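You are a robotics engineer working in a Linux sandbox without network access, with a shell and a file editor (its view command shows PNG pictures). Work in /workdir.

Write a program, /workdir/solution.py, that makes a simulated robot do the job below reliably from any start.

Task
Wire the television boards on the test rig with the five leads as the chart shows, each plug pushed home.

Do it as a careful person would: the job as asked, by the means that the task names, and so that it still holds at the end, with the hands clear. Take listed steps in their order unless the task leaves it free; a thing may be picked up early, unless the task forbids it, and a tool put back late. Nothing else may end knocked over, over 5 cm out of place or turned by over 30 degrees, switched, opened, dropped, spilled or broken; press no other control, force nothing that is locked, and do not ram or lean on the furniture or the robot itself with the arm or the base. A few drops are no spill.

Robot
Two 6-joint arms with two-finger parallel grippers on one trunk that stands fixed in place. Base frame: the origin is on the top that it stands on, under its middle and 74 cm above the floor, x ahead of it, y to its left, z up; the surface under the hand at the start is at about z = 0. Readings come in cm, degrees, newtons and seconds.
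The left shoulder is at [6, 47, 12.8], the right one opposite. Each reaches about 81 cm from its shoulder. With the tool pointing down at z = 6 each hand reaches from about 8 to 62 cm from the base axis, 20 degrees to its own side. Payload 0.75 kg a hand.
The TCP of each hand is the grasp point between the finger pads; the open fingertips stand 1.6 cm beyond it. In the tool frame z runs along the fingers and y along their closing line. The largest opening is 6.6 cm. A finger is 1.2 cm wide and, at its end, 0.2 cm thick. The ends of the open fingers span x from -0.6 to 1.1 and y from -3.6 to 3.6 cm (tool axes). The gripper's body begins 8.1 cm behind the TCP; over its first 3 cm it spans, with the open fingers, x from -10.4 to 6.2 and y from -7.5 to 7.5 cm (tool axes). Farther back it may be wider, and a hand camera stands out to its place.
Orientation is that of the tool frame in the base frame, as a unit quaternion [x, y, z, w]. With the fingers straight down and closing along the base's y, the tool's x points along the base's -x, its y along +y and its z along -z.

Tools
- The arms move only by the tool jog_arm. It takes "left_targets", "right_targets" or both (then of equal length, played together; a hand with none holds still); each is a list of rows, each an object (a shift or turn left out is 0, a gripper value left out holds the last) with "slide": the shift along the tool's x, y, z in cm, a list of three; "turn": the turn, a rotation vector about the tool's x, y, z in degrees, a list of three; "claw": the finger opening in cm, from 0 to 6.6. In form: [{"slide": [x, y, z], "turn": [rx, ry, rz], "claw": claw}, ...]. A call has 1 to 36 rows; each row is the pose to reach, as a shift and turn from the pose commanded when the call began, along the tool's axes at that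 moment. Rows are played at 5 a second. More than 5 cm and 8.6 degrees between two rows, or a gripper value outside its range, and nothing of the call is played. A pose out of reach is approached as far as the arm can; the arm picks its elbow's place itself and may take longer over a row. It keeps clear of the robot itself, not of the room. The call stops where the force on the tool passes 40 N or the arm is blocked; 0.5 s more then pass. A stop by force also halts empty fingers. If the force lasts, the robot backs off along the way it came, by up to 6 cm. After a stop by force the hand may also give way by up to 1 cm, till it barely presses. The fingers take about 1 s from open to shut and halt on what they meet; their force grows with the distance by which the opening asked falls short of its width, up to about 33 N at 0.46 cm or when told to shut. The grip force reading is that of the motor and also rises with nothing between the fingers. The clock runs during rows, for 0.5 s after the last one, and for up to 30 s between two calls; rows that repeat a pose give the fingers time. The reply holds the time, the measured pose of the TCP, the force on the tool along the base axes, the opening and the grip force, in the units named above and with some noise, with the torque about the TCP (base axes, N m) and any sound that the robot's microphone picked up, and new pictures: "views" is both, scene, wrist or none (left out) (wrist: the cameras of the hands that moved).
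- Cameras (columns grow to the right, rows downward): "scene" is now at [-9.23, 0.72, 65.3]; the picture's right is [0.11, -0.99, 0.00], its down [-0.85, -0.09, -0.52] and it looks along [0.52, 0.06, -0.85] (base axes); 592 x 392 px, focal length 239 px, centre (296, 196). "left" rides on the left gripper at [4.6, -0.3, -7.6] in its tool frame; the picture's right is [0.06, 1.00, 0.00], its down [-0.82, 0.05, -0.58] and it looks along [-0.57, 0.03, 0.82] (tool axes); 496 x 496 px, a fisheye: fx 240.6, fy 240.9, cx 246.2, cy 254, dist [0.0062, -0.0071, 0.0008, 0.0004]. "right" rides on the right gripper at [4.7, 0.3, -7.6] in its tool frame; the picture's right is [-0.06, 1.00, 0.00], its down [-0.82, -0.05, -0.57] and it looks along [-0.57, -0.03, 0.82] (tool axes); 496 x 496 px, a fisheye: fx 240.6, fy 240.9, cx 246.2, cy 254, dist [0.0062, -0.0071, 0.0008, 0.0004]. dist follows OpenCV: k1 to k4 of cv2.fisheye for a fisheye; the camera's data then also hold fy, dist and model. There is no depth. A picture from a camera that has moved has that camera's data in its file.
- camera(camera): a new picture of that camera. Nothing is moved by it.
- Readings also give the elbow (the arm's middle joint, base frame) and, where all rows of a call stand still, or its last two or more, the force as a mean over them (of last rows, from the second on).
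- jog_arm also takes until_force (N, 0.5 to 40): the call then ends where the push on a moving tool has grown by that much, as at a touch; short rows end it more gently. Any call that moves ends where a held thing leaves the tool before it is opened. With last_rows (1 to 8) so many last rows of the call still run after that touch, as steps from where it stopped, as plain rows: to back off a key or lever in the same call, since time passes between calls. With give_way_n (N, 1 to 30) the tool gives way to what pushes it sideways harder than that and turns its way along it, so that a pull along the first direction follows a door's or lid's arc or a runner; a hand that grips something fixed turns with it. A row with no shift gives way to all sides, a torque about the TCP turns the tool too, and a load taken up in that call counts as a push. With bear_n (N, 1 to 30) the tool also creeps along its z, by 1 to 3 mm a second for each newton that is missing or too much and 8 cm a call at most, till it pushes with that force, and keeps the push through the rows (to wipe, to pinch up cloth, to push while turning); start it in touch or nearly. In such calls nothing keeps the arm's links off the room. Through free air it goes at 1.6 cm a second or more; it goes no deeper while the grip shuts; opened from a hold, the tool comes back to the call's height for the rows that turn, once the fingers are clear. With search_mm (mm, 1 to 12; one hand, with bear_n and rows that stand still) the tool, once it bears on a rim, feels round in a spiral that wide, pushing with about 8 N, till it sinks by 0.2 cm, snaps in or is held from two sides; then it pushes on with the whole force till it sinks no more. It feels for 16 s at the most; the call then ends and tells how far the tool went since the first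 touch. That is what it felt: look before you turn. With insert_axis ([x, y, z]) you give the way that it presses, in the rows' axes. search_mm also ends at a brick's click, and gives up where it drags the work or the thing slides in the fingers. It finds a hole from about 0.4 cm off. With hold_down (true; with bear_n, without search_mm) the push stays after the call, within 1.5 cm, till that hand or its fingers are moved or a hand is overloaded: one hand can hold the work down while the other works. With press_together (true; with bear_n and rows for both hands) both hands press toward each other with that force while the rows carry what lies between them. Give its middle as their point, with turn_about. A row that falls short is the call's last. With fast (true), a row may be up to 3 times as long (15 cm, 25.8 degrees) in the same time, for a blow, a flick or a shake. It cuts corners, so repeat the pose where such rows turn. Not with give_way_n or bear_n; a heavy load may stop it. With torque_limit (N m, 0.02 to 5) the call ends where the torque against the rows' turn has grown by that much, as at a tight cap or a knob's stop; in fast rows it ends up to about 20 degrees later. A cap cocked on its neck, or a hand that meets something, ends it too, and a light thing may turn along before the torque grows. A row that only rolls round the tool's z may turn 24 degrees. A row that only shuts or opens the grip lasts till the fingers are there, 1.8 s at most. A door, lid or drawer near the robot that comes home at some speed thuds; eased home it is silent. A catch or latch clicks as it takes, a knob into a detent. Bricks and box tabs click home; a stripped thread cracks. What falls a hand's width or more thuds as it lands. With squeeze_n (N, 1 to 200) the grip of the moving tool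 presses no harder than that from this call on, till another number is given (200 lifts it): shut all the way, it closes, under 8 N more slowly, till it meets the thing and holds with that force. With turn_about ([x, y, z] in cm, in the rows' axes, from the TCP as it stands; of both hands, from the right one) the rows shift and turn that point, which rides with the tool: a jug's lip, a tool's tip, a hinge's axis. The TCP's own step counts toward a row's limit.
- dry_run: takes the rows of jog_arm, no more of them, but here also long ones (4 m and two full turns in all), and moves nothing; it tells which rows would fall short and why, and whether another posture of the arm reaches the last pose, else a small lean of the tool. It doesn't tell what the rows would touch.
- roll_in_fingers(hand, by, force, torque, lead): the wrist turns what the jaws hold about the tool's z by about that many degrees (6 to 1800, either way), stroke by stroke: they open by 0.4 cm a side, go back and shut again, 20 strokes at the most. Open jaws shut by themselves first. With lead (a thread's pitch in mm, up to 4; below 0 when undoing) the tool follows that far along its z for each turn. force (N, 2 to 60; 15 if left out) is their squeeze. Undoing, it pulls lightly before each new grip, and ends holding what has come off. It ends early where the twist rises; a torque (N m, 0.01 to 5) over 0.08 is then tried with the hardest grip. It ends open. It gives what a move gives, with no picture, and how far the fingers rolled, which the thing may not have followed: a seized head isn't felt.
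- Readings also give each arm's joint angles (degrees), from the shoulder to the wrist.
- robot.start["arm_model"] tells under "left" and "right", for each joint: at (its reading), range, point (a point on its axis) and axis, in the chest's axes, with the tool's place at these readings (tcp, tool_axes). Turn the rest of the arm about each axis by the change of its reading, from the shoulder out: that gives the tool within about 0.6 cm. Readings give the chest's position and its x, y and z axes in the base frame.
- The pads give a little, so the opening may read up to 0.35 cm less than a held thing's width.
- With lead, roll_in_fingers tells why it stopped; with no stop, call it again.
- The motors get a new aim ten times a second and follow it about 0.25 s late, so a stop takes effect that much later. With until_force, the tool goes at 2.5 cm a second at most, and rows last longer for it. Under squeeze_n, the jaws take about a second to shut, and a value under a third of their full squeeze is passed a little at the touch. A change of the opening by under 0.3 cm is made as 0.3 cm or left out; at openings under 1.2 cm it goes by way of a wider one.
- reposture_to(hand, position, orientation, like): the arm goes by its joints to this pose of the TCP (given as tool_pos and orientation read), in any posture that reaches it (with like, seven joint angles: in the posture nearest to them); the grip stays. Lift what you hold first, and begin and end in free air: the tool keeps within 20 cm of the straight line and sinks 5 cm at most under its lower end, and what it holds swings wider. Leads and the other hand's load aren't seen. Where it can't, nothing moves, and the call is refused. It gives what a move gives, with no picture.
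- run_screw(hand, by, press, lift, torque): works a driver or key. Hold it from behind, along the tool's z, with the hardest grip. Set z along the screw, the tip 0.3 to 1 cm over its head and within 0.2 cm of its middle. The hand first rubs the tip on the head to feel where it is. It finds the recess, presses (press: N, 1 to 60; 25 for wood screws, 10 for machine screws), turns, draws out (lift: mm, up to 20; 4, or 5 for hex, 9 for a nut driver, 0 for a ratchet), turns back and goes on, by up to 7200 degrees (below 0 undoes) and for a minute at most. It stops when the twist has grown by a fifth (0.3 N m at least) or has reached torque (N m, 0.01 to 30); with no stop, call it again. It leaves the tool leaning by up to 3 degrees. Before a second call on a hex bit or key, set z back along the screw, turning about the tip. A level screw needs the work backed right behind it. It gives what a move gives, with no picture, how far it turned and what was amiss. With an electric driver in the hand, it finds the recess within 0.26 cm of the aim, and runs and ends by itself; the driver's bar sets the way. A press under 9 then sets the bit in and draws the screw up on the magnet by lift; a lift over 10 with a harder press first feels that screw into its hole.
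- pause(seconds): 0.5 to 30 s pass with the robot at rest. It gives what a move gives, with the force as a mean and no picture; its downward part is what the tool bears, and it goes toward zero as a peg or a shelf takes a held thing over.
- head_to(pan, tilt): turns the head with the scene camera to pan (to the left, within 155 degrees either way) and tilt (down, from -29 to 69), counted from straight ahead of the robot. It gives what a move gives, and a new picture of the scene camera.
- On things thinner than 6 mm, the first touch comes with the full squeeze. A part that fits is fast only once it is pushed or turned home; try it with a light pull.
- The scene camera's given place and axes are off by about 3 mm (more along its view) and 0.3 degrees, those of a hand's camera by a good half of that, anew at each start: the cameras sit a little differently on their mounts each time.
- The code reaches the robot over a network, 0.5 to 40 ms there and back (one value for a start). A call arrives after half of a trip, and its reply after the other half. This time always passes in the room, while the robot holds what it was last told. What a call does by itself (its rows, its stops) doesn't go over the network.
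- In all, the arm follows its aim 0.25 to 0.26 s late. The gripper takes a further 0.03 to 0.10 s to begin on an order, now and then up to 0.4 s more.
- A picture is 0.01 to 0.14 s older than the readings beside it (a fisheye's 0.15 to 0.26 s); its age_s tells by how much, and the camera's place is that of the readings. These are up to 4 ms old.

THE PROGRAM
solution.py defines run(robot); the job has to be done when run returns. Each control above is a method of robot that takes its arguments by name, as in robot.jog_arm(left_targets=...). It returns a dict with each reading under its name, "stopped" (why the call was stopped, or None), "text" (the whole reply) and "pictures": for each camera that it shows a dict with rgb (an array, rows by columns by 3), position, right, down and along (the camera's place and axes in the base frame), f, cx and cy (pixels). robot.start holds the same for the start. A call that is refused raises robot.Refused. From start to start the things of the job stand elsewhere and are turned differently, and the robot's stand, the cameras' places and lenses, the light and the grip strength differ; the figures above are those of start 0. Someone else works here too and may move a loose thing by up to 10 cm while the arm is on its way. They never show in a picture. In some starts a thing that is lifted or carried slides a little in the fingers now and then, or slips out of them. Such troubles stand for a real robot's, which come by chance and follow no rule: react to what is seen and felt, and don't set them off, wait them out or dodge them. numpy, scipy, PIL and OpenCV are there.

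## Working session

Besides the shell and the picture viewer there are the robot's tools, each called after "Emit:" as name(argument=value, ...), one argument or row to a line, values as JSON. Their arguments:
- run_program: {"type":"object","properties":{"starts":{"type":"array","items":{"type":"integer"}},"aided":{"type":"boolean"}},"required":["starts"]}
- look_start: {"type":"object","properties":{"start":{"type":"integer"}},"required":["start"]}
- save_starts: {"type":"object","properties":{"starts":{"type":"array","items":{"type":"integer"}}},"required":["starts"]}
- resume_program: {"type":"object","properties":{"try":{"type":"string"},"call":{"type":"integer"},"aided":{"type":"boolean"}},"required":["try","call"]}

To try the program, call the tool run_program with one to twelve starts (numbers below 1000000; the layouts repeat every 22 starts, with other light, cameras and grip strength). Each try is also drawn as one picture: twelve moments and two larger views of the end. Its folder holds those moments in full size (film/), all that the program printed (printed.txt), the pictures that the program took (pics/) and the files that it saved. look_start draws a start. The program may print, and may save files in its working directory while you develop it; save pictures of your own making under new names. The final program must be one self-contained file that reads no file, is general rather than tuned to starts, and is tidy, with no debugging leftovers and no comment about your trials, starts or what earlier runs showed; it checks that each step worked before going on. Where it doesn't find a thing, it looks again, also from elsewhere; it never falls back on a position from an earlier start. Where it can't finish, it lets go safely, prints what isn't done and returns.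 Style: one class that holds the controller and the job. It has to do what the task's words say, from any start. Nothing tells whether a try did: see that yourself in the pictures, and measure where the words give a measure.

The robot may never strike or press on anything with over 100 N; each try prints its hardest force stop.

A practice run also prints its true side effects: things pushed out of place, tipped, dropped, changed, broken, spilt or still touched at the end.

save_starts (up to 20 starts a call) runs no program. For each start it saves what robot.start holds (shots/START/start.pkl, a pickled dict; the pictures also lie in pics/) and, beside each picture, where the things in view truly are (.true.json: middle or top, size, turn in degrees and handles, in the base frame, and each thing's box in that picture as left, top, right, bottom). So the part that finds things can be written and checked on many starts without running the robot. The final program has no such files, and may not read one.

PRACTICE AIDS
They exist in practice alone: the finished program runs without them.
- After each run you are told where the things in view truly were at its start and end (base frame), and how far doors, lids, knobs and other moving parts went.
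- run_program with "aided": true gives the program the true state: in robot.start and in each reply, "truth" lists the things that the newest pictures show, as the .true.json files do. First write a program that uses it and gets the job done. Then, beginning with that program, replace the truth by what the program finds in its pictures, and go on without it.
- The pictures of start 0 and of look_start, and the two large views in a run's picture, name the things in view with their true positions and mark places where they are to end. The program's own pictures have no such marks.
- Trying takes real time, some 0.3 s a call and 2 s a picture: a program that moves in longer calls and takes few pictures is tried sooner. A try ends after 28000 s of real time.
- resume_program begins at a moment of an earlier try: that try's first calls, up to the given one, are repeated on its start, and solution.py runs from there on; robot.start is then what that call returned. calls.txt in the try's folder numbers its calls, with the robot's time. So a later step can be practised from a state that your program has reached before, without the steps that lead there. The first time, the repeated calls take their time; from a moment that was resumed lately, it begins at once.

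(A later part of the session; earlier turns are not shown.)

```bash
cd /workdir && cat src/20_class.py
```

```text
# ---------------------------------------------------------------- the controller and the job

class Wiring:
    """Controls both arms and does the job."""

    def __init__(self, robot):
        self.robot = robot
        self.readings = robot.start
        self.to_rig = np.eye(4)
        self.chart = {}  # each lead's two sockets, in the order of wiring
        self.loose = {}  # the fits of each lead's loose plugs in the latest survey
        self.last_seen = {}  # the ys at which to begin looking for a lead's loose plugs
        self.plugged = {}  # the colour of the plug that is home in a socket
        self.unseated = {}  # the pose of a plug that hangs in a socket without being home
        self.tries = Counter()
        self.heard = ""
        self.arms = {hand: self.new_arm(hand) for hand in HANDS}

    # ------------------------------------------------------------ an arm's model

    def new_arm(self, hand):
        start, model = self.robot.start, self.robot.start["arm_model"][hand]
        chest = framed(start["chest position"], start["chest axes"])
        real = np.flatnonzero(np.any(model["axis"], axis=1))
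        arm = SimpleNamespace(
            hand=hand, real=real, zero=np.array(model["at"])[real] * DEG,
            axes=unit(np.array(model["axis"])[real]) @ chest[:3, :3].T,
            points=apply(chest, np.array(model["point"])[real]), flange=chest @ framed(model["tcp"], model["tool_axes"]),
            error=np.zeros(len(ERROR_SPREAD)), doubt=np.diag(ERROR_SPREAD ** 2), sag=np.zeros(6),
            joints=None, anchored=False, parked=False, held=None)
        shoulder, elbow, wrist = arm.points[[1, 2, 4]]
        arm.length = np.linalg.norm(elbow - shoulder) + np.linalg.norm(wrist - elbow)
        arm.wrist = apply(inverse(arm.flange), wrist)
        arm.command = self.read(arm)
        arm.mount = inverse(arm.command) @ camera_pose(start["pictures"][hand])
        return arm

    def kinematics(self, arm, joints):
        """The tool's pose in the base frame, and how each joint shifts and turns it."""
        frame, axes, points = np.eye(4), [], []
        for axis, point, angle in zip(arm.axes, arm.points, joints - arm.zero):
            axes.append(frame[:3, :3] @ axis)
            points.append(apply(frame, point))
            step = pose(turn=axis * angle)
            step[:3, 3] = point - step[:3, :3] @ point
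            frame = frame @ step
        tool = frame @ arm.flange
        return tool, np.r_[np.cross(axes, tool[:3, 3] - points).T, np.transpose(axes)]

    def solve(self, arm, tool, joints):
        """The joint angles near the given ones that put the tool at a pose of the base frame."""
        for _ in range(12):
            here, jacobian = self.kinematics(arm, joints)
            miss = np.r_[tool[:3, 3] - here[:3, 3], twist(tool @ inverse(here))[3:]]
            step = np.linalg.lstsq(jacobian, miss, rcond=1e-5)[0]
            joints = joints + step / max(1, np.abs(step).max() / 0.3)
            if np.abs(step).max() < 1e-3:
                break
        return joints

    def error_frames(self, error):
        """The estimated errors that come before and after an arm's joints."""
        return pose(error[6:9], (0, 0, error[9])) @ self.to_rig, pose(error[10:13], error[13:16])

    def tool(self, arm, error=None):
        """Where the tool truly is in the rig's frame, as far as is known."""
        error = arm.error if error is None else error
        before, after = self.error_frames(error)
        return before @ self.kinematics(arm, arm.joints + error[:6])[0] @ after

    def joints_for(self, arm, tool, joints):
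        """The joint readings at which the tool truly has a pose of the rig's frame."""
        before, after = self.error_frames(arm.error)
        return self.solve(arm, inverse(before) @ tool @ inverse(after), joints + arm.error[:6]) - arm.error[:6]

    def slack(self, arm, tool):
        """How much farther the arm could stretch with the tool at a pose of the rig's frame."""
        shoulder = apply(self.error_frames(arm.error)[0], arm.points[1])
        return arm.length - np.linalg.norm(apply(tool, arm.wrist) - shoulder)

    def command_for(self, arm, joints, way=0, push=(0, 0, 0)):
        """The pose to command for these joint angles.

        Each joint's aim leads by its sag, by the play that friction leaves it when it
        turns this way, and by what it takes to exert the force push (rig axes).
        """
        tool, jacobian = self.kinematics(arm, joints)
        stretch = (np.hypot(*(tool[:2, 3] - arm.points[0, :2])) - 45) / 15
        load = jacobian[:3].T @ self.to_rig[:3, :3].T @ push / JOINT_STIFFNESS
        return self.kinematics(arm, joints + arm.sag + (1, stretch) @ (JOINT_SAG + JOINT_PLAY * way) + load)[0]

    def read(self, arm):
        """Take over an arm's latest readings; the error seen at the tool fades as it moves on."""
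        name = arm.hand + "_"
        tool = pose(self.readings[name + "tool_pos"], Rotation.from_quat(self.readings[name + "orientation"]).as_rotvec())
        if arm.joints is not None:
            moved = twist(inverse(self.kinematics(arm, arm.joints)[0]) @ tool)
            keep = np.ones(len(ERROR_SPREAD))
            keep[10:] = np.exp(-0.005 - np.linalg.norm(moved[:3]) / 25 - np.linalg.norm(moved[3:]) / (60 * DEG))
            arm.error = arm.error * keep
            arm.doubt = arm.doubt * np.outer(keep, keep) + np.diag((1 - keep ** 2) * ERROR_SPREAD ** 2)
        arm.joints = self.solve(arm, tool, np.array(self.readings[name + "joint angles"])[arm.real] * DEG)
        arm.opening = self.readings[name + "width"]
        return tool

    # ------------------------------------------------------------ moving

    def play(self, arm, commands, claw=None, **options):
        """Send commanded poses of the base frame as rows; False if the robot stopped early."""
        path = [arm.command]
        for command in commands:
            path += steps_between(path[-1], command, 4.8, 8.2 * DEG)
        for first in range(1, len(path), 36):
            rows = [as_row(inverse(arm.command) @ command) for command in path[first:first + 36]]
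            if claw is not None:
                rows = [dict(row, claw=claw) for row in rows]
            self.readings = self.robot.jog_arm(**{arm.hand + "_targets": rows}, **options)
            self.read(arm)
            self.heard += str(self.readings.get("heard") or "")
            arm.command = path[first + len(rows) - 1]
            if self.readings["stopped"]:
                arm.command, arm.anchored = self.command_for(arm, arm.joints), False
                return False
        return True

    def move(self, arm, *goals, pace=3.0, hold=2, push=(0, 0, 0), claw=None, **options):
        """Take the tool through poses of the rig's frame, exerting the force push."""
        path = [self.tool(arm)]
        for goal in goals:
            path += steps_between(path[-1], goal, pace, 5 * DEG)
        if np.linalg.norm(path[-1][:3, 3] - path[-2][:3, 3]) > 1:
            path.insert(-1, between(path[-2], path[-1], 0.7))
        joints, commands = arm.joints, []
        for tool in path[1:]:
            previous, joints = joints, self.joints_for(arm, tool, joints)
            way = np.clip((joints - previous) / (0.04 * DEG), -1, 1)
            commands.append(self.command_for(arm, joints, way, push))
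        arm.way, arm.goal = way, joints
        return self.play(arm, commands + commands[-1:] * hold, claw, **options)

    def go(self, arm, *goals, within=0.15, tries=3, **options):
        """Move through free air and close in on the last pose; False if it isn't reached.

        What the driven joints fall short by is learnt as their sag.
        """
        for attempt in range(tries):
            if not self.move(arm, *(goals[-1:] if attempt else goals), **options):
                return False
            short = np.clip(arm.goal - arm.joints, -0.5 * DEG, 0.5 * DEG) * (np.abs(arm.way) == 1)
            arm.sag = np.clip(arm.sag + short * (0.15 + 0.5 * ramp(np.abs(short), 0.3 * DEG, 0.5 * DEG)), -DEG, DEG)
            miss = np.linalg.norm(self.tool(arm)[:3, 3] - goals[-1][:3, 3])
            if miss < within:
                break
        return miss < max(0.6, 2 * within)

    def grip(self, arm, opening):
        return self.play(arm, [arm.command] * 4, claw=opening)

    def can_reach(self, arm, *tools):
        """Whether the robot says that the tool gets to these poses of the rig's frame."""
        before, _ = self.error_frames(arm.error)
        rows, joints = [], arm.joints
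        for tool in tools:
            joints = self.joints_for(arm, tool, joints)
            command = self.kinematics(arm, joints)[0]
            if np.linalg.norm(command[:3, 3] - apply(inverse(before), tool[:3, 3])) > 6:
                return False
            rows.append(as_row(inverse(arm.command) @ command))
        return not self.robot.dry_run(**{arm.hand + "_targets": rows}).get(arm.hand + " hand would fall short")

    def anchor(self, arm):
        """In free air, command the present pose outright, so that later rows count from a known one."""
        tool = self.kinematics(arm, arm.joints)[0]
        try:
            self.readings = self.robot.reposture_to(
                hand=arm.hand, position=tool[:3, 3].tolist(), orientation=Rotation.from_matrix(tool[:3, :3]).as_quat().tolist(),
                like=list(self.readings[arm.hand + "_joint angles"]))
        except self.robot.Refused:
            return
        self.read(arm)
        arm.command, arm.anchored = tool, True

    def rise(self, arm):
        """Back the tool out along its fingers, then take it up to the travel height."""
        tool = self.tool(arm)
        if tool[2, 3] < TRAVEL_Z - 2:
            out = tool @ pose((0, 0, -np.clip(7 - tool[2, 3], 1, 5)))
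            self.move(arm, out, pace=1.5, hold=0)
            self.go(arm, hand_pose((*out[:2, 3], TRAVEL_Z), heading(out)), within=1)
        if not arm.anchored:
            self.anchor(arm)

    def park(self, arm):
        if not arm.parked:
            self.rise(arm)
            side = 1 if arm.hand == "left" else -1
            arm.parked = self.go(arm, self.to_rig @ hand_pose((29, 42 * side, 20), tilt=0), within=1.5, pace=4, claw=OPEN)

    def make_room(self, arm):
        """Park the other arm and lift this one clear."""
        for other in self.arms.values():
            if other is not arm:
                self.park(other)
        arm.parked = False
        self.rise(arm)

    # ------------------------------------------------------------ looking

    def look(self, arm):
        """A hand camera's view, placed in the rig's frame."""
        picture = self.robot.camera(camera=arm.hand)["pictures"][arm.hand]
        return make_view(picture, self.tool(arm) @ arm.mount, hand_mask(picture, arm.mount, arm.opening))

    def calibrate_mount(self, arm):
        """Find how a hand camera truly sits from where it sees the fingers."""
        view = self.look(arm)
        prior = np.diag(np.square([0.2] * 3 + [0.15 * DEG] * 3))
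        fit = fit_model(view, finger_model(arm.opening), lambda x: inverse(arm.mount @ pose(x[:3], x[3:])), prior,
                        clear=lens_mask(view.picture), span=12, reaches=(3, 2, 2))
        if fit.share > 0.5:
            arm.mount = arm.mount @ pose(fit.twist[:3], fit.twist[3:])
        return fit.share > 0.5

    def sight_rig(self, arm, view):
        """Correct what is known of an arm's errors, and the view's place, by the rig in the view."""
        nudges = np.eye(len(ERROR_SPREAD)) * 1e-5
        to_camera = inverse(view.camera)
        effect = np.array([twist(to_camera @ self.tool(arm, arm.error + nudge) @ arm.mount) / 1e-5 for nudge in nudges]).T
        prior = effect @ arm.doubt @ effect.T
        stray = 240 * np.sqrt(np.diag(prior)[:2].max() / 15 ** 2 + np.diag(prior)[3:5].max())
        roll = np.sqrt(prior[5, 5])
        rolls = np.arange(-round(2.5 * roll / (1.5 * DEG)), round(2.5 * roll / (1.5 * DEG)) + 1) * 1.5 * DEG
        clear = view.clear if arm.held is None else view.clear & ~plug_mask(view.picture, inverse(arm.mount) @ arm.held)
        fit = fit_model(view, rig_model(self.plugged), lambda x: inverse(pose(x[:3], x[3:])) @ to_camera, prior, clear=clear,
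                        span=int(np.clip(2.5 * stray, 6, 60)), rolls=rolls, reaches=(6, 4, 3, 2, 2) if stray > 8 else (3, 2, 2))
        fit.good = fit.count >= 14 and fit.share > 0.5
        if fit.good:
            gain = arm.doubt @ effect.T @ np.linalg.inv(prior)
            arm.error = arm.error + gain @ fit.twist
            arm.doubt = arm.doubt - gain @ (prior - fit.covariance) @ gain.T
            view.camera = self.tool(arm) @ arm.mount
        return fit
```

```bash
cd /workdir && cat src/30_job.py
```

```text
    def look_from(self, tool):
        """The view of the nearer hand from a pose, or from as near to it as that arm reaches; None if it doesn't get there."""
        arm = max(self.arms.values(), key=lambda arm: self.slack(arm, tool))
        toward = unit((apply(self.to_rig, arm.points[0]) - tool[:3, 3]) * (1, 1, 0))
        tool = pose(toward * max(3 - self.slack(arm, tool), 0)) @ tool
        self.make_room(arm)
        above = pose((0, 0, max(TRAVEL_Z - tool[2, 3], 0))) @ tool
        if not self.can_reach(arm, tool) or not self.go(arm, above, tool, within=1, pace=4, hold=3, claw=OPEN):
            return None
        view = self.look(arm)
        self.sight_rig(arm, view)
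        return view

    def free_sockets(self, colour):
        return [socket for socket in self.chart[colour] if socket not in self.plugged]

    def note_plugs(self, view):
        """Take over the loose plugs that a view from above shows; each keeps the view."""
        centre = view.camera[:2, 3] + (1.5, 0)
        for colour in filter(self.free_sockets, self.chart):
            seen = [fit for fit in spot_plugs(view, colour, centre, 19) if all(
                np.linalg.norm(at_height(view, fit.pose[:3, 3], MOUTH_Z) - home_pose(socket)[:3, 3]) > 2 for socket in self.plugged)]
            for fit in seen:
                fit.view, fit.pose = view, fit.flat
            earlier = [fit for fit in self.loose[colour] if all(apart(fit.pose, new.pose) > 2 for new in seen)]
            self.loose[colour] = sorted(seen + earlier, key=lambda fit: -fit.merit)[:len(self.free_sockets(colour))]

    def survey(self, colour, ys=()):
        """Look over the table around these places and a lead's last known ones, and on till its loose plugs are found."""
        ys = [*ys, *self.last_seen.get(colour, ())] or [SOCKET_Y[socket] for socket in self.chart[colour]]
        count = int(np.ptp(ys) // 26) + 1
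        needed = [(-6, y) for y in np.linspace(min(ys), max(ys), 2 * count + 1)[1::2]]
        further = [(x, np.clip(np.mean(ys) + aside, -42, 46))
                   for x, aside in ((-2, 8), (-2, -8), (-12, 0), (-6, 22), (-6, -22), (-12, 18), (-12, -18))]
        self.loose = {colour: [] for colour in self.chart}
        for number, place in enumerate(needed + further):
            if number >= len(needed) and len(self.loose[colour]) == len(self.free_sockets(colour)):
                break
            view = self.look_from(hand_pose((*place, SURVEY_Z), tilt=0))
            if view:
                self.note_plugs(view)
        self.last_seen.update({lead: [fit.pose[1, 3] for fit in fits] for lead, fits in self.loose.items() if fits})
        return sorted((fit.pose for fit in self.loose[colour]), key=lambda plug: -plug[1, 3])

    def sight_seated(self, view, socket):
        """The fit of the plug in a socket, with whether it is there at all and whether it is home."""
        fits = [fit_plug(view, self.plugged[socket], home_pose(socket) @ pose((-out, 0, 0)), (0.3, 0.06, 0.06, 2, 4, 4),
                         seated=True, span=4) for out in (0, 0.5)]
        fit = max(fits, key=lambda fit: fit.count)
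        fit.good = fit.count >= 12 and fit.share > 0.6
        fit.home = fit.good and fit.pose[0, 3] > HOME_X - 0.13 and abs(heading(fit.pose)) < 5 * DEG
        return fit

    def inspect(self, sockets, view=None):
        """Strike off those of the plugged sockets whose plug is not seen to be home, not from close by either."""
        for socket in sockets:
            near = view is not None and abs(view.camera[1, 3] - SOCKET_Y[socket]) < 9
            fit = self.sight_seated(view, socket) if near else None
            for aside in (-3, 1):
                if fit is None or not fit.home:
                    view = self.look_from(hand_pose((-2.5, SOCKET_Y[socket] + aside, 10)))
                    fit = self.sight_seated(view, socket) if view else fit
            if fit is not None and not fit.home:
                del self.plugged[socket]
                if fit.good:
                    self.unseated[socket] = fit.pose

    # ------------------------------------------------------------ one plug

    def crowding(self, tool, opening):
        """How deep the fingers at this pose would reach into the rig or into a plug that is home."""
        back, heel, toe, front = np.array(FINGER_OUTLINE[:4])
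        edges = np.r_[np.linspace(toe, front, 12), np.linspace(heel, back, 8)]
        outer = edges + np.outer(0.25 + 0.35 * (heel[2] - edges[:, 2]), (0, 1, 0))
        points = apply(tool, np.concatenate([finger_points(part, opening, side) for part in (edges, outer) for side in (-1, 1)]))
        boxes = [((-0.2, RIG_ENDS[0], -1), (20, RIG_ENDS[1], 4.9))]
        boxes += [((-3.6, SOCKET_Y[socket] - 1, 3), (0, SOCKET_Y[socket] + 1, 4.6)) for socket in self.plugged]
        return max(np.minimum(points - low, high - points).min(1).max(initial=0) for low, high in boxes)

    def plan_grip(self, colour, plug, goal):
        """The arm and the grip that suit a plug both where it is and at its goal, with the arm made ready; or None."""
        options = []
        for arm in self.arms.values():
            for tilt in (15, 25, 5, 33):
                grip = grip_pose(tilt * DEG)
                slack = min(self.slack(arm, place @ grip) for place in (plug, goal))
                cost = 2 * max(2.5 - slack, 0) + abs(tilt - 15) / 12 - slack / 50
                if slack > 0.2:
                    options.append((cost + 6 * self.crowding(plug @ grip, BODY_WIDTH[colour] + 1.1), arm, grip))
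        for _, arm, grip in sorted(options, key=lambda option: option[0]):
            self.make_room(arm)
            if self.can_reach(arm, plug @ grip @ pose((0, 0, -5.5)), plug @ grip):
                return arm, grip
        return None

    def find_again(self, arm, colour, plug, within):
        """A plug's pose as the hand that is over it sees it, and that view; no pose if it isn't near the given one."""
        view = self.look(arm)
        self.sight_rig(arm, view)
        fits = [] if plug[2, 3] > 3 else spot_plugs(view, colour, plug[:2, 3], within + 3)
        fits = [fit for fit in fits if apart(fit.pose, plug) < within]
        kept = fit_plug(view, colour, plug, (0.3, 0.3, 0.2, 5, 5, 5), seated=plug[0, 3] > HOME_X - 1 and plug[2, 3] > 3, span=8)
        if kept.count >= 16 and kept.share > 0.7 and kept.share > max((fit.share + 0.05 for fit in fits), default=0):
            return kept.pose, view
        return min((fit.pose for fit in fits), key=lambda found: apart(found, plug), default=None), view

    def pick(self, arm, colour, plug, grip):
        """Take a plug by its flanks, looking again on the way down.

        Where something lies in the fingers' way, they come down before or behind the
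        plug instead and plough along it.
        """
        opening = BODY_WIDTH[colour] + 1.1

        def over(height, aside=0.0, ahead=0.0):
            deeper = pose((0, 0, -np.clip(plug[2, 3] - BODY_HALF_HEIGHT, 0, 0.3)))
            return deeper @ squared(plug) @ pose((ahead, 0, 0)) @ grip @ pose((0, aside, -height))

        if not self.go(arm, hand_pose((*over(5.5)[:2, 3], TRAVEL_Z - 2), heading(plug)), over(5.5), within=0.3, hold=3, claw=OPEN):
            return False
        plug, view = self.find_again(arm, colour, plug, 2.5)
        if plug is None:
            return False
        hanging = {lead for socket, lead in self.plugged.items() if lead != colour and abs(SOCKET_Y[socket] - plug[1, 3]) < 10}
        aside = way_past_cords(view, plug, hanging, opening)
        self.grip(arm, opening)
        way_down = [over(5, aside), over(2, aside)]
        for ahead in (0, 2.4, -2.6):
            if ahead and self.crowding(over(0, ahead=ahead), opening) > 0:
                continue
            if not self.go(arm, *way_down, over(2), within=0.3, pace=1.2, hold=3):
                return False
            way_down, (plug, _) = [], self.find_again(arm, colour, plug, 1.2)
            if plug is None or not self.go(arm, *[over(1.6, ahead=ahead)] * bool(ahead), over(1.1, ahead=ahead), pace=0.8):
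                return False
            if ahead:
                self.move(arm, over(0.15, ahead=ahead), over(0.15), pace=0.4, hold=3)
            if self.set_down(arm, over(0)):
                arm.held = centred(inverse(self.tool(arm)) @ plug)
                self.grip(arm, 0.0)
                if self.holds(arm, colour):
                    return True
                arm.held = None
                self.grip(arm, opening)
        return False

    def set_down(self, arm, goal):
        """Lower the fingers to a pose at the table, but don't bear on that; False if they stay short of the pose."""
        for _ in range(3):
            self.move(arm, goal, pace=0.4, hold=3)
            miss = np.abs(twist(inverse(goal) @ self.tool(arm))[:3])
            if self.readings.get(arm.hand + "_mean force", self.readings[arm.hand + "_force"])[2] > 7:
                self.move(arm, pose((0, 0, 0.03)) @ self.tool(arm), hold=3)
                break
            if (miss < (0.3, 0.3, 0.08)).all():
                break
        return (miss < (0.5, 0.5, 0.55)).all()

    def holds(self, arm, colour):
        return arm.held is not None and -0.35 < arm.opening - BODY_WIDTH[colour] < 0.12

    def sight_plug(self, arm, view, colour):
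        """Correct how the plug sits in the fingers, which it may have slid in; False if it isn't seen to sit well."""
        tool = view.camera @ inverse(arm.mount)
        fit = fit_plug(view, colour, tool @ arm.held, (0.15, 0.04, 0.1, 1, 2, 1.2), span=6)
        if fit.share < 0.8:
            guesses = [tool @ arm.held @ pose((0, 0, z), (0, pitch * DEG, 0)) for z in (-0.3, 0.1) for pitch in (-14, 0, 14)]
            fits = [fit_plug(view, colour, guess, (0.5, 0.04, 0.25, 1, 7, 1.2), span=22) for guess in guesses]
            fit = max([fit, *fits], key=lambda each: each.share + 0.08 * (each is fit))
        fit.good = fit.count >= 12 and fit.share > 0.6
        if fit.good:
            arm.held = inverse(tool) @ fit.pose
            heel, toe = apply(inverse(arm.held), (FINGER_HEEL, FINGER_TOE))
            fit.good = -0.2 < toe[0] < 0.85 and heel[2] < 0.05 and -5 * DEG < np.arcsin(arm.held[2, 0]) < 40 * DEG
        return fit

    def tip(self, arm, socket):
        """Where the held plug's tip is, counted from the middle of a socket's mouth."""
        return apply(self.tool(arm) @ arm.held, (TIP_END, 0, 0)) - (FACE_X, SOCKET_Y[socket], MOUTH_Z)

    def tool_for(self, arm, socket, tip):
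        """The tool's pose that has the held plug in line with a socket and its tip at this place."""
        return pose(np.add(tip, (FACE_X - TIP_END, SOCKET_Y[socket], MOUTH_Z))) @ inverse(arm.held)

    def carry(self, arm, colour, goal, height):
        """Lift the held plug to a height, take it over a goal and lower it there; False if it is lost on the way."""
        plug = self.tool(arm) @ arm.held
        lifted, above = (pose((min(place[0, 3] - 0.8, -5.5), place[1, 3], height), (0, 0, heading(place))) for place in (plug, goal))
        for places, pace in (([lifted], 1.2), ([above, goal], 1.6)):
            if not self.go(arm, *(place @ inverse(arm.held) for place in places), within=0.6, tries=1, pace=pace):
                if self.readings["stopped"]:
                    return False
            if not self.holds(arm, colour):
                return False
        return True

    def insert(self, arm, colour, socket):
        """Line the plug up with a socket by sight and push it home; each new try aims a little differently."""
        for bias in ((0, 0), (0, -0.05), (0.08, 0), (-0.08, 0), (0, 0.08)):
            self.go(arm, self.tool_for(arm, socket, (-1.4, *bias)), within=0.2, pace=0.8, hold=3)
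            if not self.holds(arm, colour):
                return False
            view = self.look(arm)
            self.sight_rig(arm, view)
            if not self.sight_plug(arm, view, colour).good:
                return False
            self.go(arm, self.tool_for(arm, socket, (-0.5, *bias)), within=0.12, pace=0.4, hold=3)
            self.sight_rig(arm, self.look(arm))
            self.centre(arm, socket, bias)
            if self.press(arm, socket, bias):
                return True
        return False

    def centre(self, arm, socket, bias):
        """Set the tip on the socket's mouth and, bearing on it lightly, edge it into the middle."""
        self.move(arm, self.tool_for(arm, socket, (0.03, *bias)), pace=0.2, hold=3)
        push = np.zeros(3)
        for _ in range(7):
            depth, *miss = self.tip(arm, socket) - (0, *bias)
            if depth > 0.2 or push[0] and abs(miss[0]) < 0.09 and abs(miss[1]) < 0.07:
                return
            push = np.r_[2.0 if depth > -0.1 else 0.0, push[1:] - (push[0] > 0) * np.multiply(miss, (4, 8))]
            self.move(arm, self.tool_for(arm, socket, (max(depth, -0.02) + 0.05, *bias)), push=push, hold=3)

    def press(self, arm, socket, bias):
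        """Push ever harder, along the line from the pads to the tip, until the plug snaps home or begins to slip."""
        known, line = len(self.heard), bias
        pads = (BODY_HALF_HEIGHT + apply(inverse(arm.held), (FINGER_HEEL, FINGER_TOE))[:, 2].mean()) / 2
        for force in (5, 9, 13, 17, 21, 25, 29, 33):
            depth, *across = self.tip(arm, socket)
            if depth < 0.13 and force > 21 or depth > 0.9 or np.abs(np.subtract(across, bias)).max() > 0.35:
                break
            line = across if 0.13 < depth < 0.25 else line
            push = force * np.array([1, 0, -pads / TIP_END])
            if not self.move(arm, self.tool_for(arm, socket, (depth + 0.06, *line)), push=push, hold=3) or "snap" in self.heard[known:]:
                break
        self.move(arm, self.tool(arm), hold=3)
        return "snap" in self.heard[known:]

    def let_go(self, arm, colour):
        """Open the fingers a little and draw them back."""
        self.grip(arm, BODY_WIDTH[colour] + 1.1)
        arm.held = None
        self.move(arm, self.tool(arm) @ pose((0, 0, -4)), pace=1.2, hold=3)

    def lay_down(self, arm, colour, place):
        """Put the held plug on the table at a flat pose and let go."""
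        if self.holds(arm, colour):
            plug = self.tool(arm) @ arm.held
            low, high = sorted((plug[1, 3], place[1, 3]))
            over_cords = any(low - 2 < SOCKET_Y[socket] < high + 2 for socket in self.plugged)
            self.carry(arm, colour, pose((0, 0, 0.3)) @ place, CARRY_Z if over_cords else max(plug[2, 3], 2.0))
        self.last_seen[colour] = [*self.last_seen.get(colour, ()), self.tool(arm)[1, 3]]
        self.let_go(arm, colour)

    def free_place(self, colour, near, bounds=(-45, 50)):
        """The flat pose on the table nearest to a given one, its y within bounds, that is clear of the other leads."""
        others = [[fit.pose for fit in fits] for lead, fits in self.loose.items() if lead != colour]

        def cost(place):
            crowded = sum(6 * max(4.5 - apart(place, plug), 0) for plugs in others for plug in plugs)
            crowded += sum(15 * in_loop(place[:3, 3], plugs) for plugs in others)
            crowded += sum(4 * max(CORD_ROOM - abs(place[1, 3] - SOCKET_Y[socket]), 0) for socket in self.plugged)
            return apart(place, near) + crowded

        ys = np.clip(np.clip(near[1, 3], *bounds) + np.arange(-8, 8.1, 1.0), *bounds)
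        return min((pose((x, y, BODY_HALF_HEIGHT), (0, 0, heading(near))) for x in np.arange(-13, -5.9, 1.0) for y in ys), key=cost)

    # ------------------------------------------------------------ one lead

    def in_the_way(self, colour, plugs):
        """A later lead with a plug on top of this one's loop or where a lead will hang over it, and the ys to keep it from."""
        order = list(self.chart)
        for other in order[order.index(colour) + 1:]:
            taken = [SOCKET_Y[socket] for lead in order[:order.index(other)] for socket in self.chart[lead]]
            for fit in self.loose[other] if self.tries["aside", other] < 4 else ():
                x, y, _ = fit.pose[:3, 3]
                if in_loop((x, y), plugs):
                    if lies_over(fit.view, other, fit.pose, colour):
                        return other, taken + [plug[1, 3] for plug in plugs]
                elif x > -LOOP_LENGTH - 4 and min(taken) - CORD_ROOM + 1.5 < y < max(taken) + CORD_ROOM - 1.5:
                    return other, taken
        return None

    def lay_aside(self, colour, ys):
        """Move one plug of a lead out beyond these ys: the outer one first, if the inner one would crowd it."""
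        self.tries["aside", colour] += 1
        plugs = self.survey(colour)
        if not plugs:
            return
        side = 1 if np.mean([plug[1, 3] for plug in plugs]) > (min(ys) + max(ys)) / 2 else -1
        limit = (max(ys) if side > 0 else min(ys)) + side * CORD_ROOM
        outer, plug = plugs[::side][0], plugs[::side][-1]
        if outer is not plug and side * (outer[1, 3] - limit) < 4:
            plug, limit = outer, limit + side * 6
        place = self.free_place(colour, pose(plug[:3, 3], (0, 0, side * 15 * DEG)), sorted((limit, limit + side * 8)))
        planned = self.plan_grip(colour, plug, place)
        if planned and self.pick(planned[0], colour, plug, planned[1]):
            self.lay_down(planned[0], colour, place)

    def choose(self, colour, plugs):
        """The plug to take next and its socket: the one that leaves the other plug trailing behind it."""
        free = self.free_sockets(colour)
        if len(plugs) < len(free):
            return plugs[0], min(free, key=lambda socket: abs(SOCKET_Y[socket] - plugs[0][1, 3]))
        return max(zip(plugs, free, (1, -1)), key=lambda pair: pair[2] * (SOCKET_Y[pair[1]] - pair[0][1, 3]))[:2]

    def plug_in(self, colour, plug, socket):
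        """Take a plug to its socket, push it home and see that it is; what doesn't go in is laid down again."""
        planned = self.plan_grip(colour, plug, home_pose(socket))
        if not planned or not self.pick(planned[0], colour, plug, planned[1]):
            return
        arm = planned[0]
        at_socket = np.linalg.norm(plug[:3, 3] - home_pose(socket)[:3, 3]) < 2
        before = pose((-3.4, 0, 0.6)) @ home_pose(socket)
        if (at_socket or self.carry(arm, colour, before, CARRY_Z)) and self.insert(arm, colour, socket):
            self.plugged[socket] = colour
            self.last_seen[colour] = [y for y in self.last_seen.get(colour, ()) if abs(y - plug[1, 3]) > 1]
            self.let_go(arm, colour)
            view = self.look(arm)
            self.sight_rig(arm, view)
            self.inspect([socket], view)
        else:
            self.lay_down(arm, colour, self.free_place(colour, pose(self.tool(arm)[:3, 3] - (5, 0, 0))))

    def advance(self, colour):
        """Do the next thing that a lead needs: make room for it, or plug in one of its ends."""
        for socket in self.free_sockets(colour):
            if socket in self.unseated:
                self.tries[colour] += 1
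                return self.plug_in(colour, self.unseated.pop(socket), socket)
        plugs = self.survey(colour, [SOCKET_Y[socket] for socket in self.free_sockets(colour)])
        obstacle = self.in_the_way(colour, plugs)
        if obstacle:
            return self.lay_aside(*obstacle)
        self.tries[colour] += 1
        if plugs:
            self.plug_in(colour, *self.choose(colour, plugs))

    # ------------------------------------------------------------ the job

    def prepare(self):
        """Park the arms, measure the hand cameras, find the rig and read the chart; False if these can't be made out."""
        for arm in self.arms.values():
            self.park(arm)
            self.calibrate_mount(arm)
        for head in (None, (0, 48), (-10, 52), (10, 44)):
            reply = self.robot.camera(camera="scene") if head is None else self.robot.head_to(pan=head[0], tilt=head[1])
            picture = reply["pictures"]["scene"]
            view = make_view(picture, camera_pose(picture), lens_mask(picture))
            rig = find_rig(view)
            if rig is None:
                continue
            view.camera = inverse(rig) @ view.camera
            chart = read_chart(view)
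            if chart:
                self.to_rig = inverse(rig)
                self.chart = {colour: chart[colour] for colour in sorted(chart, key=lambda colour: -chart[colour][0])}
                for colour in chart:
                    seen = find_plugs(view, colour, np.arange(-24, 7, 0.2), np.arange(-45, 48, 0.2))[:2]
                    self.last_seen[colour] = [plug[1, 3] for _, plug in seen if apart(plug, seen[0][1]) < 22]
                return True
        return False

    def wire(self, most):
        """Wire the leads, inner ones before those that span them, till all are seen to be home or have had so many tries."""
        inspected = False
        while True:
            open_leads = [colour for colour in self.chart if self.free_sockets(colour) and self.tries[colour] < most]
            if "pop" in self.heard or not open_leads and not inspected:
                self.heard, inspected = "", True
                self.inspect(sorted(self.plugged))
            elif open_leads:
                self.advance(open_leads[0])
                inspected = False
            else:
                return

    def run(self):
        if not self.prepare():
            print("Not done: the rig or its chart could not be made out; nothing was wired.")
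            return
        for most in (7, 12):
            if len(self.plugged) < len(SOCKET_Y):
                self.wire(most)
        for arm in self.arms.values():
            self.park(arm)
        missing = [f"{colour} plug in socket {socket + 1}" for colour in self.chart for socket in self.free_sockets(colour)]
        print("Not done: " + ", ".join(missing) if missing else "All five leads are plugged home.")


def run(robot):
    Wiring(robot).run()
```

```bash
cd /workdir && sed -n 330,370p src/10_head.py; cat dev/tail.py; cat dev/lg.sh dev/sum.sh dev/mk.sh
```

```text
        cv2.fillPoly(covered, [project(picture, apply(inverse(mount), outline)).round().astype(np.int32)], 1)
    around = np.linspace(-9, 9, 25)[:, None] * (0, 1, 0) + (-2.3, 0, -6.3)
    rim = project(picture, apply(inverse(mount), around)).round().astype(np.int32)
    cv2.fillPoly(covered, [np.r_[rim, rim[::-1] + (0, 400)].astype(np.int32)], 1)
    covered = cv2.dilate(covered, cv2.getStructuringElement(cv2.MORPH_ELLIPSE, (2 * margin + 1,) * 2))
    return lens_mask(picture) & (covered == 0)


def plug_mask(picture, to_camera):
    """The pixels that a plug and the first piece of its cord may cover."""
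    corners = [(x, y, z) for x in (-3, 1.1) for y in (-0.95, 0.95) for z in (-0.6, 0.6)]
    corners += [(TIP_END + 0.15, y, 0.35) for y in (-0.7, 0.7)]
    covered = np.zeros(picture["rgb"].shape[:2], np.uint8)
    cv2.fillConvexPoly(covered, cv2.convexHull(project(picture, apply(to_camera, corners)).round().astype(np.int32)), 1)
    return covered > 0


# ---------------------------------------------------------------- fitting a model to a picture

def behind_boxes(points, eye, boxes):
    """Which points some box hides from the eye."""
    if not len(boxes):
        return np.zeros(len(points), bool)
    toward = eye - points
    toward = np.where(np.abs(toward) < 1e-9, 1e-9, toward)[:, None]
    low, high = (boxes[:, 0] + 0.02 - points[:, None]) / toward, (boxes[:, 1] - 0.02 - points[:, None]) / toward
    enter, leave = np.minimum(low, high).max(2), np.maximum(low, high).min(2)
    return ((leave > enter) & (leave > 0) & (enter < 1)).any(1)


def visible_edges(view, model, to_camera, clear):
    """The model's edge points in sight: index, pixel, normal toward the brighter side, and whether that side is known."""
    eye = inverse(to_camera)[:3, 3]
    facing = np.einsum("nij,nj->ni", model.faces, unit(eye - model.points))
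    pixels = project(view.picture, apply(to_camera, model.points))
    cell = pixels.round().astype(int)
    inside = ((cell >= 4) & (cell < np.array(clear.shape[::-1]) - 4)).all(1)
    index = np.flatnonzero(inside & (facing.max(1) > 0.08))
    index = index[clear[cell[index, 1], cell[index, 0]]]
    index = index[~behind_boxes(model.points[index], eye, model.boxes)]
    points, pixels = model.points[index], pixels[index]


class Dbg(Wiring):
    def __init__(s, robot):
        s.R = Rec(robot); s.n = 0; s.shots = []; s.depth = 0
        super().__init__(s.R)
    def p(s, *a): print(f'[{len(s.R.log)-1:3d}]' + ' ' * s.depth, *a)
    def mark(s, v, pose_, colour, col=(255, 0, 255)):
        v.items.append((plug_model(colour), pose_, col)); s.shot(v)
    def shot(s, v):
        items = [(rig_model(s.plugged), inverse(v.camera), (0, 255, 0), None)] + [(m, inverse(v.camera) @ p, c, None) for m, p, c in v.items]
        cv2.imwrite(f'd{v.call:03d}_{v.tag}.jpg', overlay(v, items, 2))
    def look(s, arm):
        v = super().look(arm); v.call = len(s.R.log) - 1; v.items = []; v.tag = s.stack[-1]; v.hand = arm.hand
        s.shots.append(dict(call=v.call, hand=arm.hand, view=v, mount=arm.mount, opening=arm.opening, held=arm.held, plugged=dict(s.plugged), camera0=v.camera, doubt=arm.doubt, tag=v.tag))
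        return v
    def sight_rig(s, arm, v):
        t0 = s.tool(arm); f = super().sight_rig(arm, v); d = twist(s.tool(arm) @ inverse(t0))
        s.p('rig', arm.hand, 'ok' if f.good else 'BAD', f.count, round(f.share, 2), s.tool(arm)[:3, 3] - t0[:3, 3], d[3:] / DEG, 'at', s.tool(arm)[:3, 3]); s.shot(v)
        return f
    def sight_plug(s, arm, v, colour, *a, **k):
        h0 = arm.held; f = super().sight_plug(arm, v, colour, *a, **k); d = twist(inverse(h0) @ arm.held)
        s.p('held', 'BAD' if not f.good else 'SLID' if np.abs(d[:3]).max() > 0.3 or np.abs(d[3:]).max() > 6 * DEG else 'ok', f.count, round(f.share, 2), 'd', d[:3], d[3:] / DEG, 'toe', apply(inverse(arm.held), FINGER_TOE), 'tilt', round(np.arcsin(arm.held[2, 0]) / DEG), 'w', arm.opening); s.mark(v, f.pose, colour)
        return f
    def sight_seated(s, v, socket):
        f = super().sight_seated(v, socket)
        s.p('seated', socket, 'home' if f.home else 'NOT HOME', f.count, round(f.share, 2), fmt(inverse(home_pose(socket)) @ f.pose)); s.mark(v, f.pose, s.plugged[socket])
        return f
    def find_again(s, arm, colour, plug, within):
        r, v = super().find_again(arm, colour, plug, within)
        if r is None: s.p('again NOTHING')
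        else: s.p('again', 'ok' if r[2, 2] > np.cos(7 * DEG) else 'TILTED', fmt(r)); s.mark(v, r, colour, (0, 255, 255))
        return r, v
    def move(s, arm, *g, **k):
        r = super().move(arm, *g, **k); F = s.readings.get(arm.hand + '_mean force', s.readings[arm.hand + '_force']); ins = s.socket is not None and arm.held is not None
        if 'push' in k or not r or np.linalg.norm(F) > 12 or s.readings.get('heard') or ins:
            s.p('move', np.array(k['push']) if 'push' in k else '', 'F', F, 'tip' if ins else 'miss', s.tip(arm, s.socket) if ins else s.tool(arm)[:3, 3] - g[-1][:3, 3], s.readings['stopped'] or '', s.readings.get('heard') or '')
        return r
    def go(s, arm, *g, **k):
        r = super().go(arm, *g, **k)
        if not r: s.p('GO FAILED', s.tool(arm)[:3, 3] - g[-1][:3, 3], s.readings['stopped'])
        return r
    def grip(s, arm, o):
        r = super().grip(arm, o); s.p('grip' if o else 'shut', round(o, 1), arm.opening, s.readings[arm.hand + '_grasp_force'], 'F', s.readings[arm.hand + '_force'], s.readings['stopped'] or '', s.readings.get('heard') or '', 'at', s.tool(arm)[:3, 3]); return r
    def can_reach(s, arm, *t):
        r = super().can_reach(arm, *t)
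        if not r: s.p('UNREACHABLE', arm.hand, t[-1][:3, 3], s.R.log[-1][2]['text'][:300] if s.R.log[-1][0] == 'dry_run' else '')
        return r
    def plan_grip(s, colour, plug, goal):
        r = super().plan_grip(colour, plug, goal)
        if r: s.p('plan', r[0].hand, 'tilt', round(np.arcsin(r[1][0, 2]) / DEG), 'slack', round(s.slack(r[0], plug @ r[1]), 1), round(s.slack(r[0], goal @ r[1]), 1), 'crowd', round(s.crowding(plug @ r[1], BODY_WIDTH[colour] + 1.1), 2))
        else: s.p('NO PLAN')
        return r
    socket = None
    stack = ['top']
def _trace(name):
    f = getattr(Wiring, name)
    def g(s, *a, **k):
        def sh(x): return x.hand if hasattr(x, 'hand') else fmt(x) if getattr(x, 'shape', 0) == (4, 4) else [sh(y) for y in x] if isinstance(x, (list, tuple)) else round(float(x), 1) if isinstance(x, float) else x
        s.p('>', name, *[sh(x) for x in (a[:3] if name == 'pick' else a)]); s.depth += 1; s.stack.append(name)
        if name in ('advance', 'pick', 'carry'): s.states[len(s.R.log) - 1] = (name, copy.deepcopy({k: v for k, v in s.__dict__.items() if k not in ('R', 'robot', 'shots', 'states', 'readings', 'loose')}))
        if name == 'insert': s.socket = a[2]
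        r = f(s, *a, **k); s.depth -= 1; s.stack.pop()
        if name == 'insert': s.socket = None
        if r is not None: s.p('<', name, 'FAILED' if r is False else sh(r))
        return r
    setattr(Dbg, name, g)
Dbg.states = {}
for _n in ('prepare', 'advance', 'survey', 'pick', 'carry', 'insert', 'lay_down', 'press', 'inspect', 'lay_aside', 'plug_in', 'set_down'):
    if hasattr(Wiring, _n): _trace(_n)
_spot = spot_plugs
def spot_plugs(view, colour, centre, radius):
    r = _spot(view, colour, centre, radius)
    for f in r: W.p('spot', colour, round(f.score, 2), f.count, round(f.share, 2), fmt(f.pose)); W.mark(view, f.pose, colour)
    W.shots[-1].update(colour=colour, centre=centre, radius=radius)
    return r
_over = lies_over
def lies_over(view, colour, plug, other):
    r = _over(view, colour, plug, other); W.p('OVER' if r else 'NOT OVER', colour, other); return r
_way = way_past_cords
def way_past_cords(*a):
    r = _way(*a)
    if abs(r) > 0.01: W.p('SIDESTEP', round(r, 1))
    return r
def dump(w):
    for sh in w.shots: sh['camera'] = sh.pop('view').camera
    pickle.dump((w.R.log, w.shots, w.to_rig, w.states), open('log.pkl', 'wb'))
def run(robot):
    global W
    W = w = Dbg(robot)
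    try: w.run()
    finally:
        dump(w); print('\n' * 2000)
# compact log: dev/lg.sh DIR [from] [to]
grep -v '^$' runs/$1/printed.txt | awk -v a=${2:-0} -v b=${3:-99999} '{n=substr($0,2,4)+0; if(n>=a&&n<=b)print}' | grep -v '> set_down\|< set_down True\|rig .* ok\|< pick True\|< carry True\|< press True\|< insert True\|> survey\|> press\|held ok\|again ok\|\] *spot \|> carry\|> pick\|> insert\|> inspect\|\] *grip .*\]  *at' | grep -v 'move .*tip \[[^]]*\] *$' | sed 's/ roll -\?0.0 pitch -\?0.0//g; s/  */ /g' | cut -c1-190
# only what is out of the ordinary: dev/sum.sh DIR...
for d in "$@"; do echo "== $d"; sh dev/lg.sh $d | grep -v 'seated . home\|\] shut\|> advance\|snap$\|< survey\|prepare\|plan [a-z]* tilt 15 .*crowd 0.0$' | sed "s/ yaw / /g; s/ 0.5 \]/]/" | awk '{printf "%s%s", (/> plug_in|> lay_aside/ ? "\n" : "  ;"), $0} END {print ""}' | cut -c1-900; done
cd /workdir
cat src/10_head.py src/20_class.py src/30_job.py > final.py
cat final.py dev/dbg.py dev/rec.py dev/tail.py $@ > solution.py && python -c "import solution"
```

```bash
cd /workdir && sh dev/lg.sh 013_start3 272 345 | cut -c1-260; sed -n 284,300p runs/013_start3/calls.txt | cut -c1-400
```

```text
[273] < survey ['[-5.3 26.4 0.5] yaw 10.0', '[-4.19 19.95 0.5 ] yaw 9.8']
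[273] OVER red black
[273] > lay_aside red [-7.8, -14.2, -2.6, -20.4, 2.6, -26.2, 15.1, 7.8, 26.4, 20.0]
[276] < survey ['[-13.88 29.66 0.5 ] yaw -4.6', '[-14.53 22.94 0.5 ] yaw -5.5']
[277] plan left tilt 15 slack 40.4 44.8 crowd 0.0
[285] move F [-10.83, 9.82, 30.13] miss [-0.11 0.04 0.26] 
[287] shut 0.0 1.27 33.4 F [-0.2, 0.1, 1.2] at [-14.04 29.69 2.28]
[287] > lay_down left red [-13. 37.4 0.5] yaw 15.0
[289] GO FAILED [-0.82 -1.69 1.23] None
[291] > advance black
[299] GO FAILED [-1.64 -1.41 1.05] None
[303] GO FAILED [-1.5 -1.67 0.87] None
[307] GO FAILED [-1.97 -1.67 1.38] None
[311] GO FAILED [-1.69 -1.27 1.33] None
[315] GO FAILED [-0.58 -1.56 1.23] None
[333] < survey ['[-5.33 26.51 0.5 ] yaw 5.8']
[333] > plug_in black [-5.33 26.51 0.5 ] yaw 5.8 2
[335] plan left tilt 15 slack 33.0 21.1 crowd 0.0
[338] GO FAILED [-1.36 -1.31 0.59] None
[338] < pick FAILED
[338] > advance black
[342] GO FAILED [-1.38 -1.34 0.72] None
284 385.5 s jog_arm
285 387.2 s jog_arm
286 388.5 s jog_arm
287 390.0 s jog_arm
288 391.4 s jog_arm
289 393.0 s jog_arm
290 394.5 s jog_arm
291 396.7 s jog_arm
292 397.6 s jog_arm
293 398.9 s jog_arm
294 400.2 s jog_arm
295 401.6 s jog_arm
296 401.6 s dry_run
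297 404.1 s jog_arm
298 405.7 s jog_arm
299 407.2 s jog_arm
300 407.2 s dry_run
```

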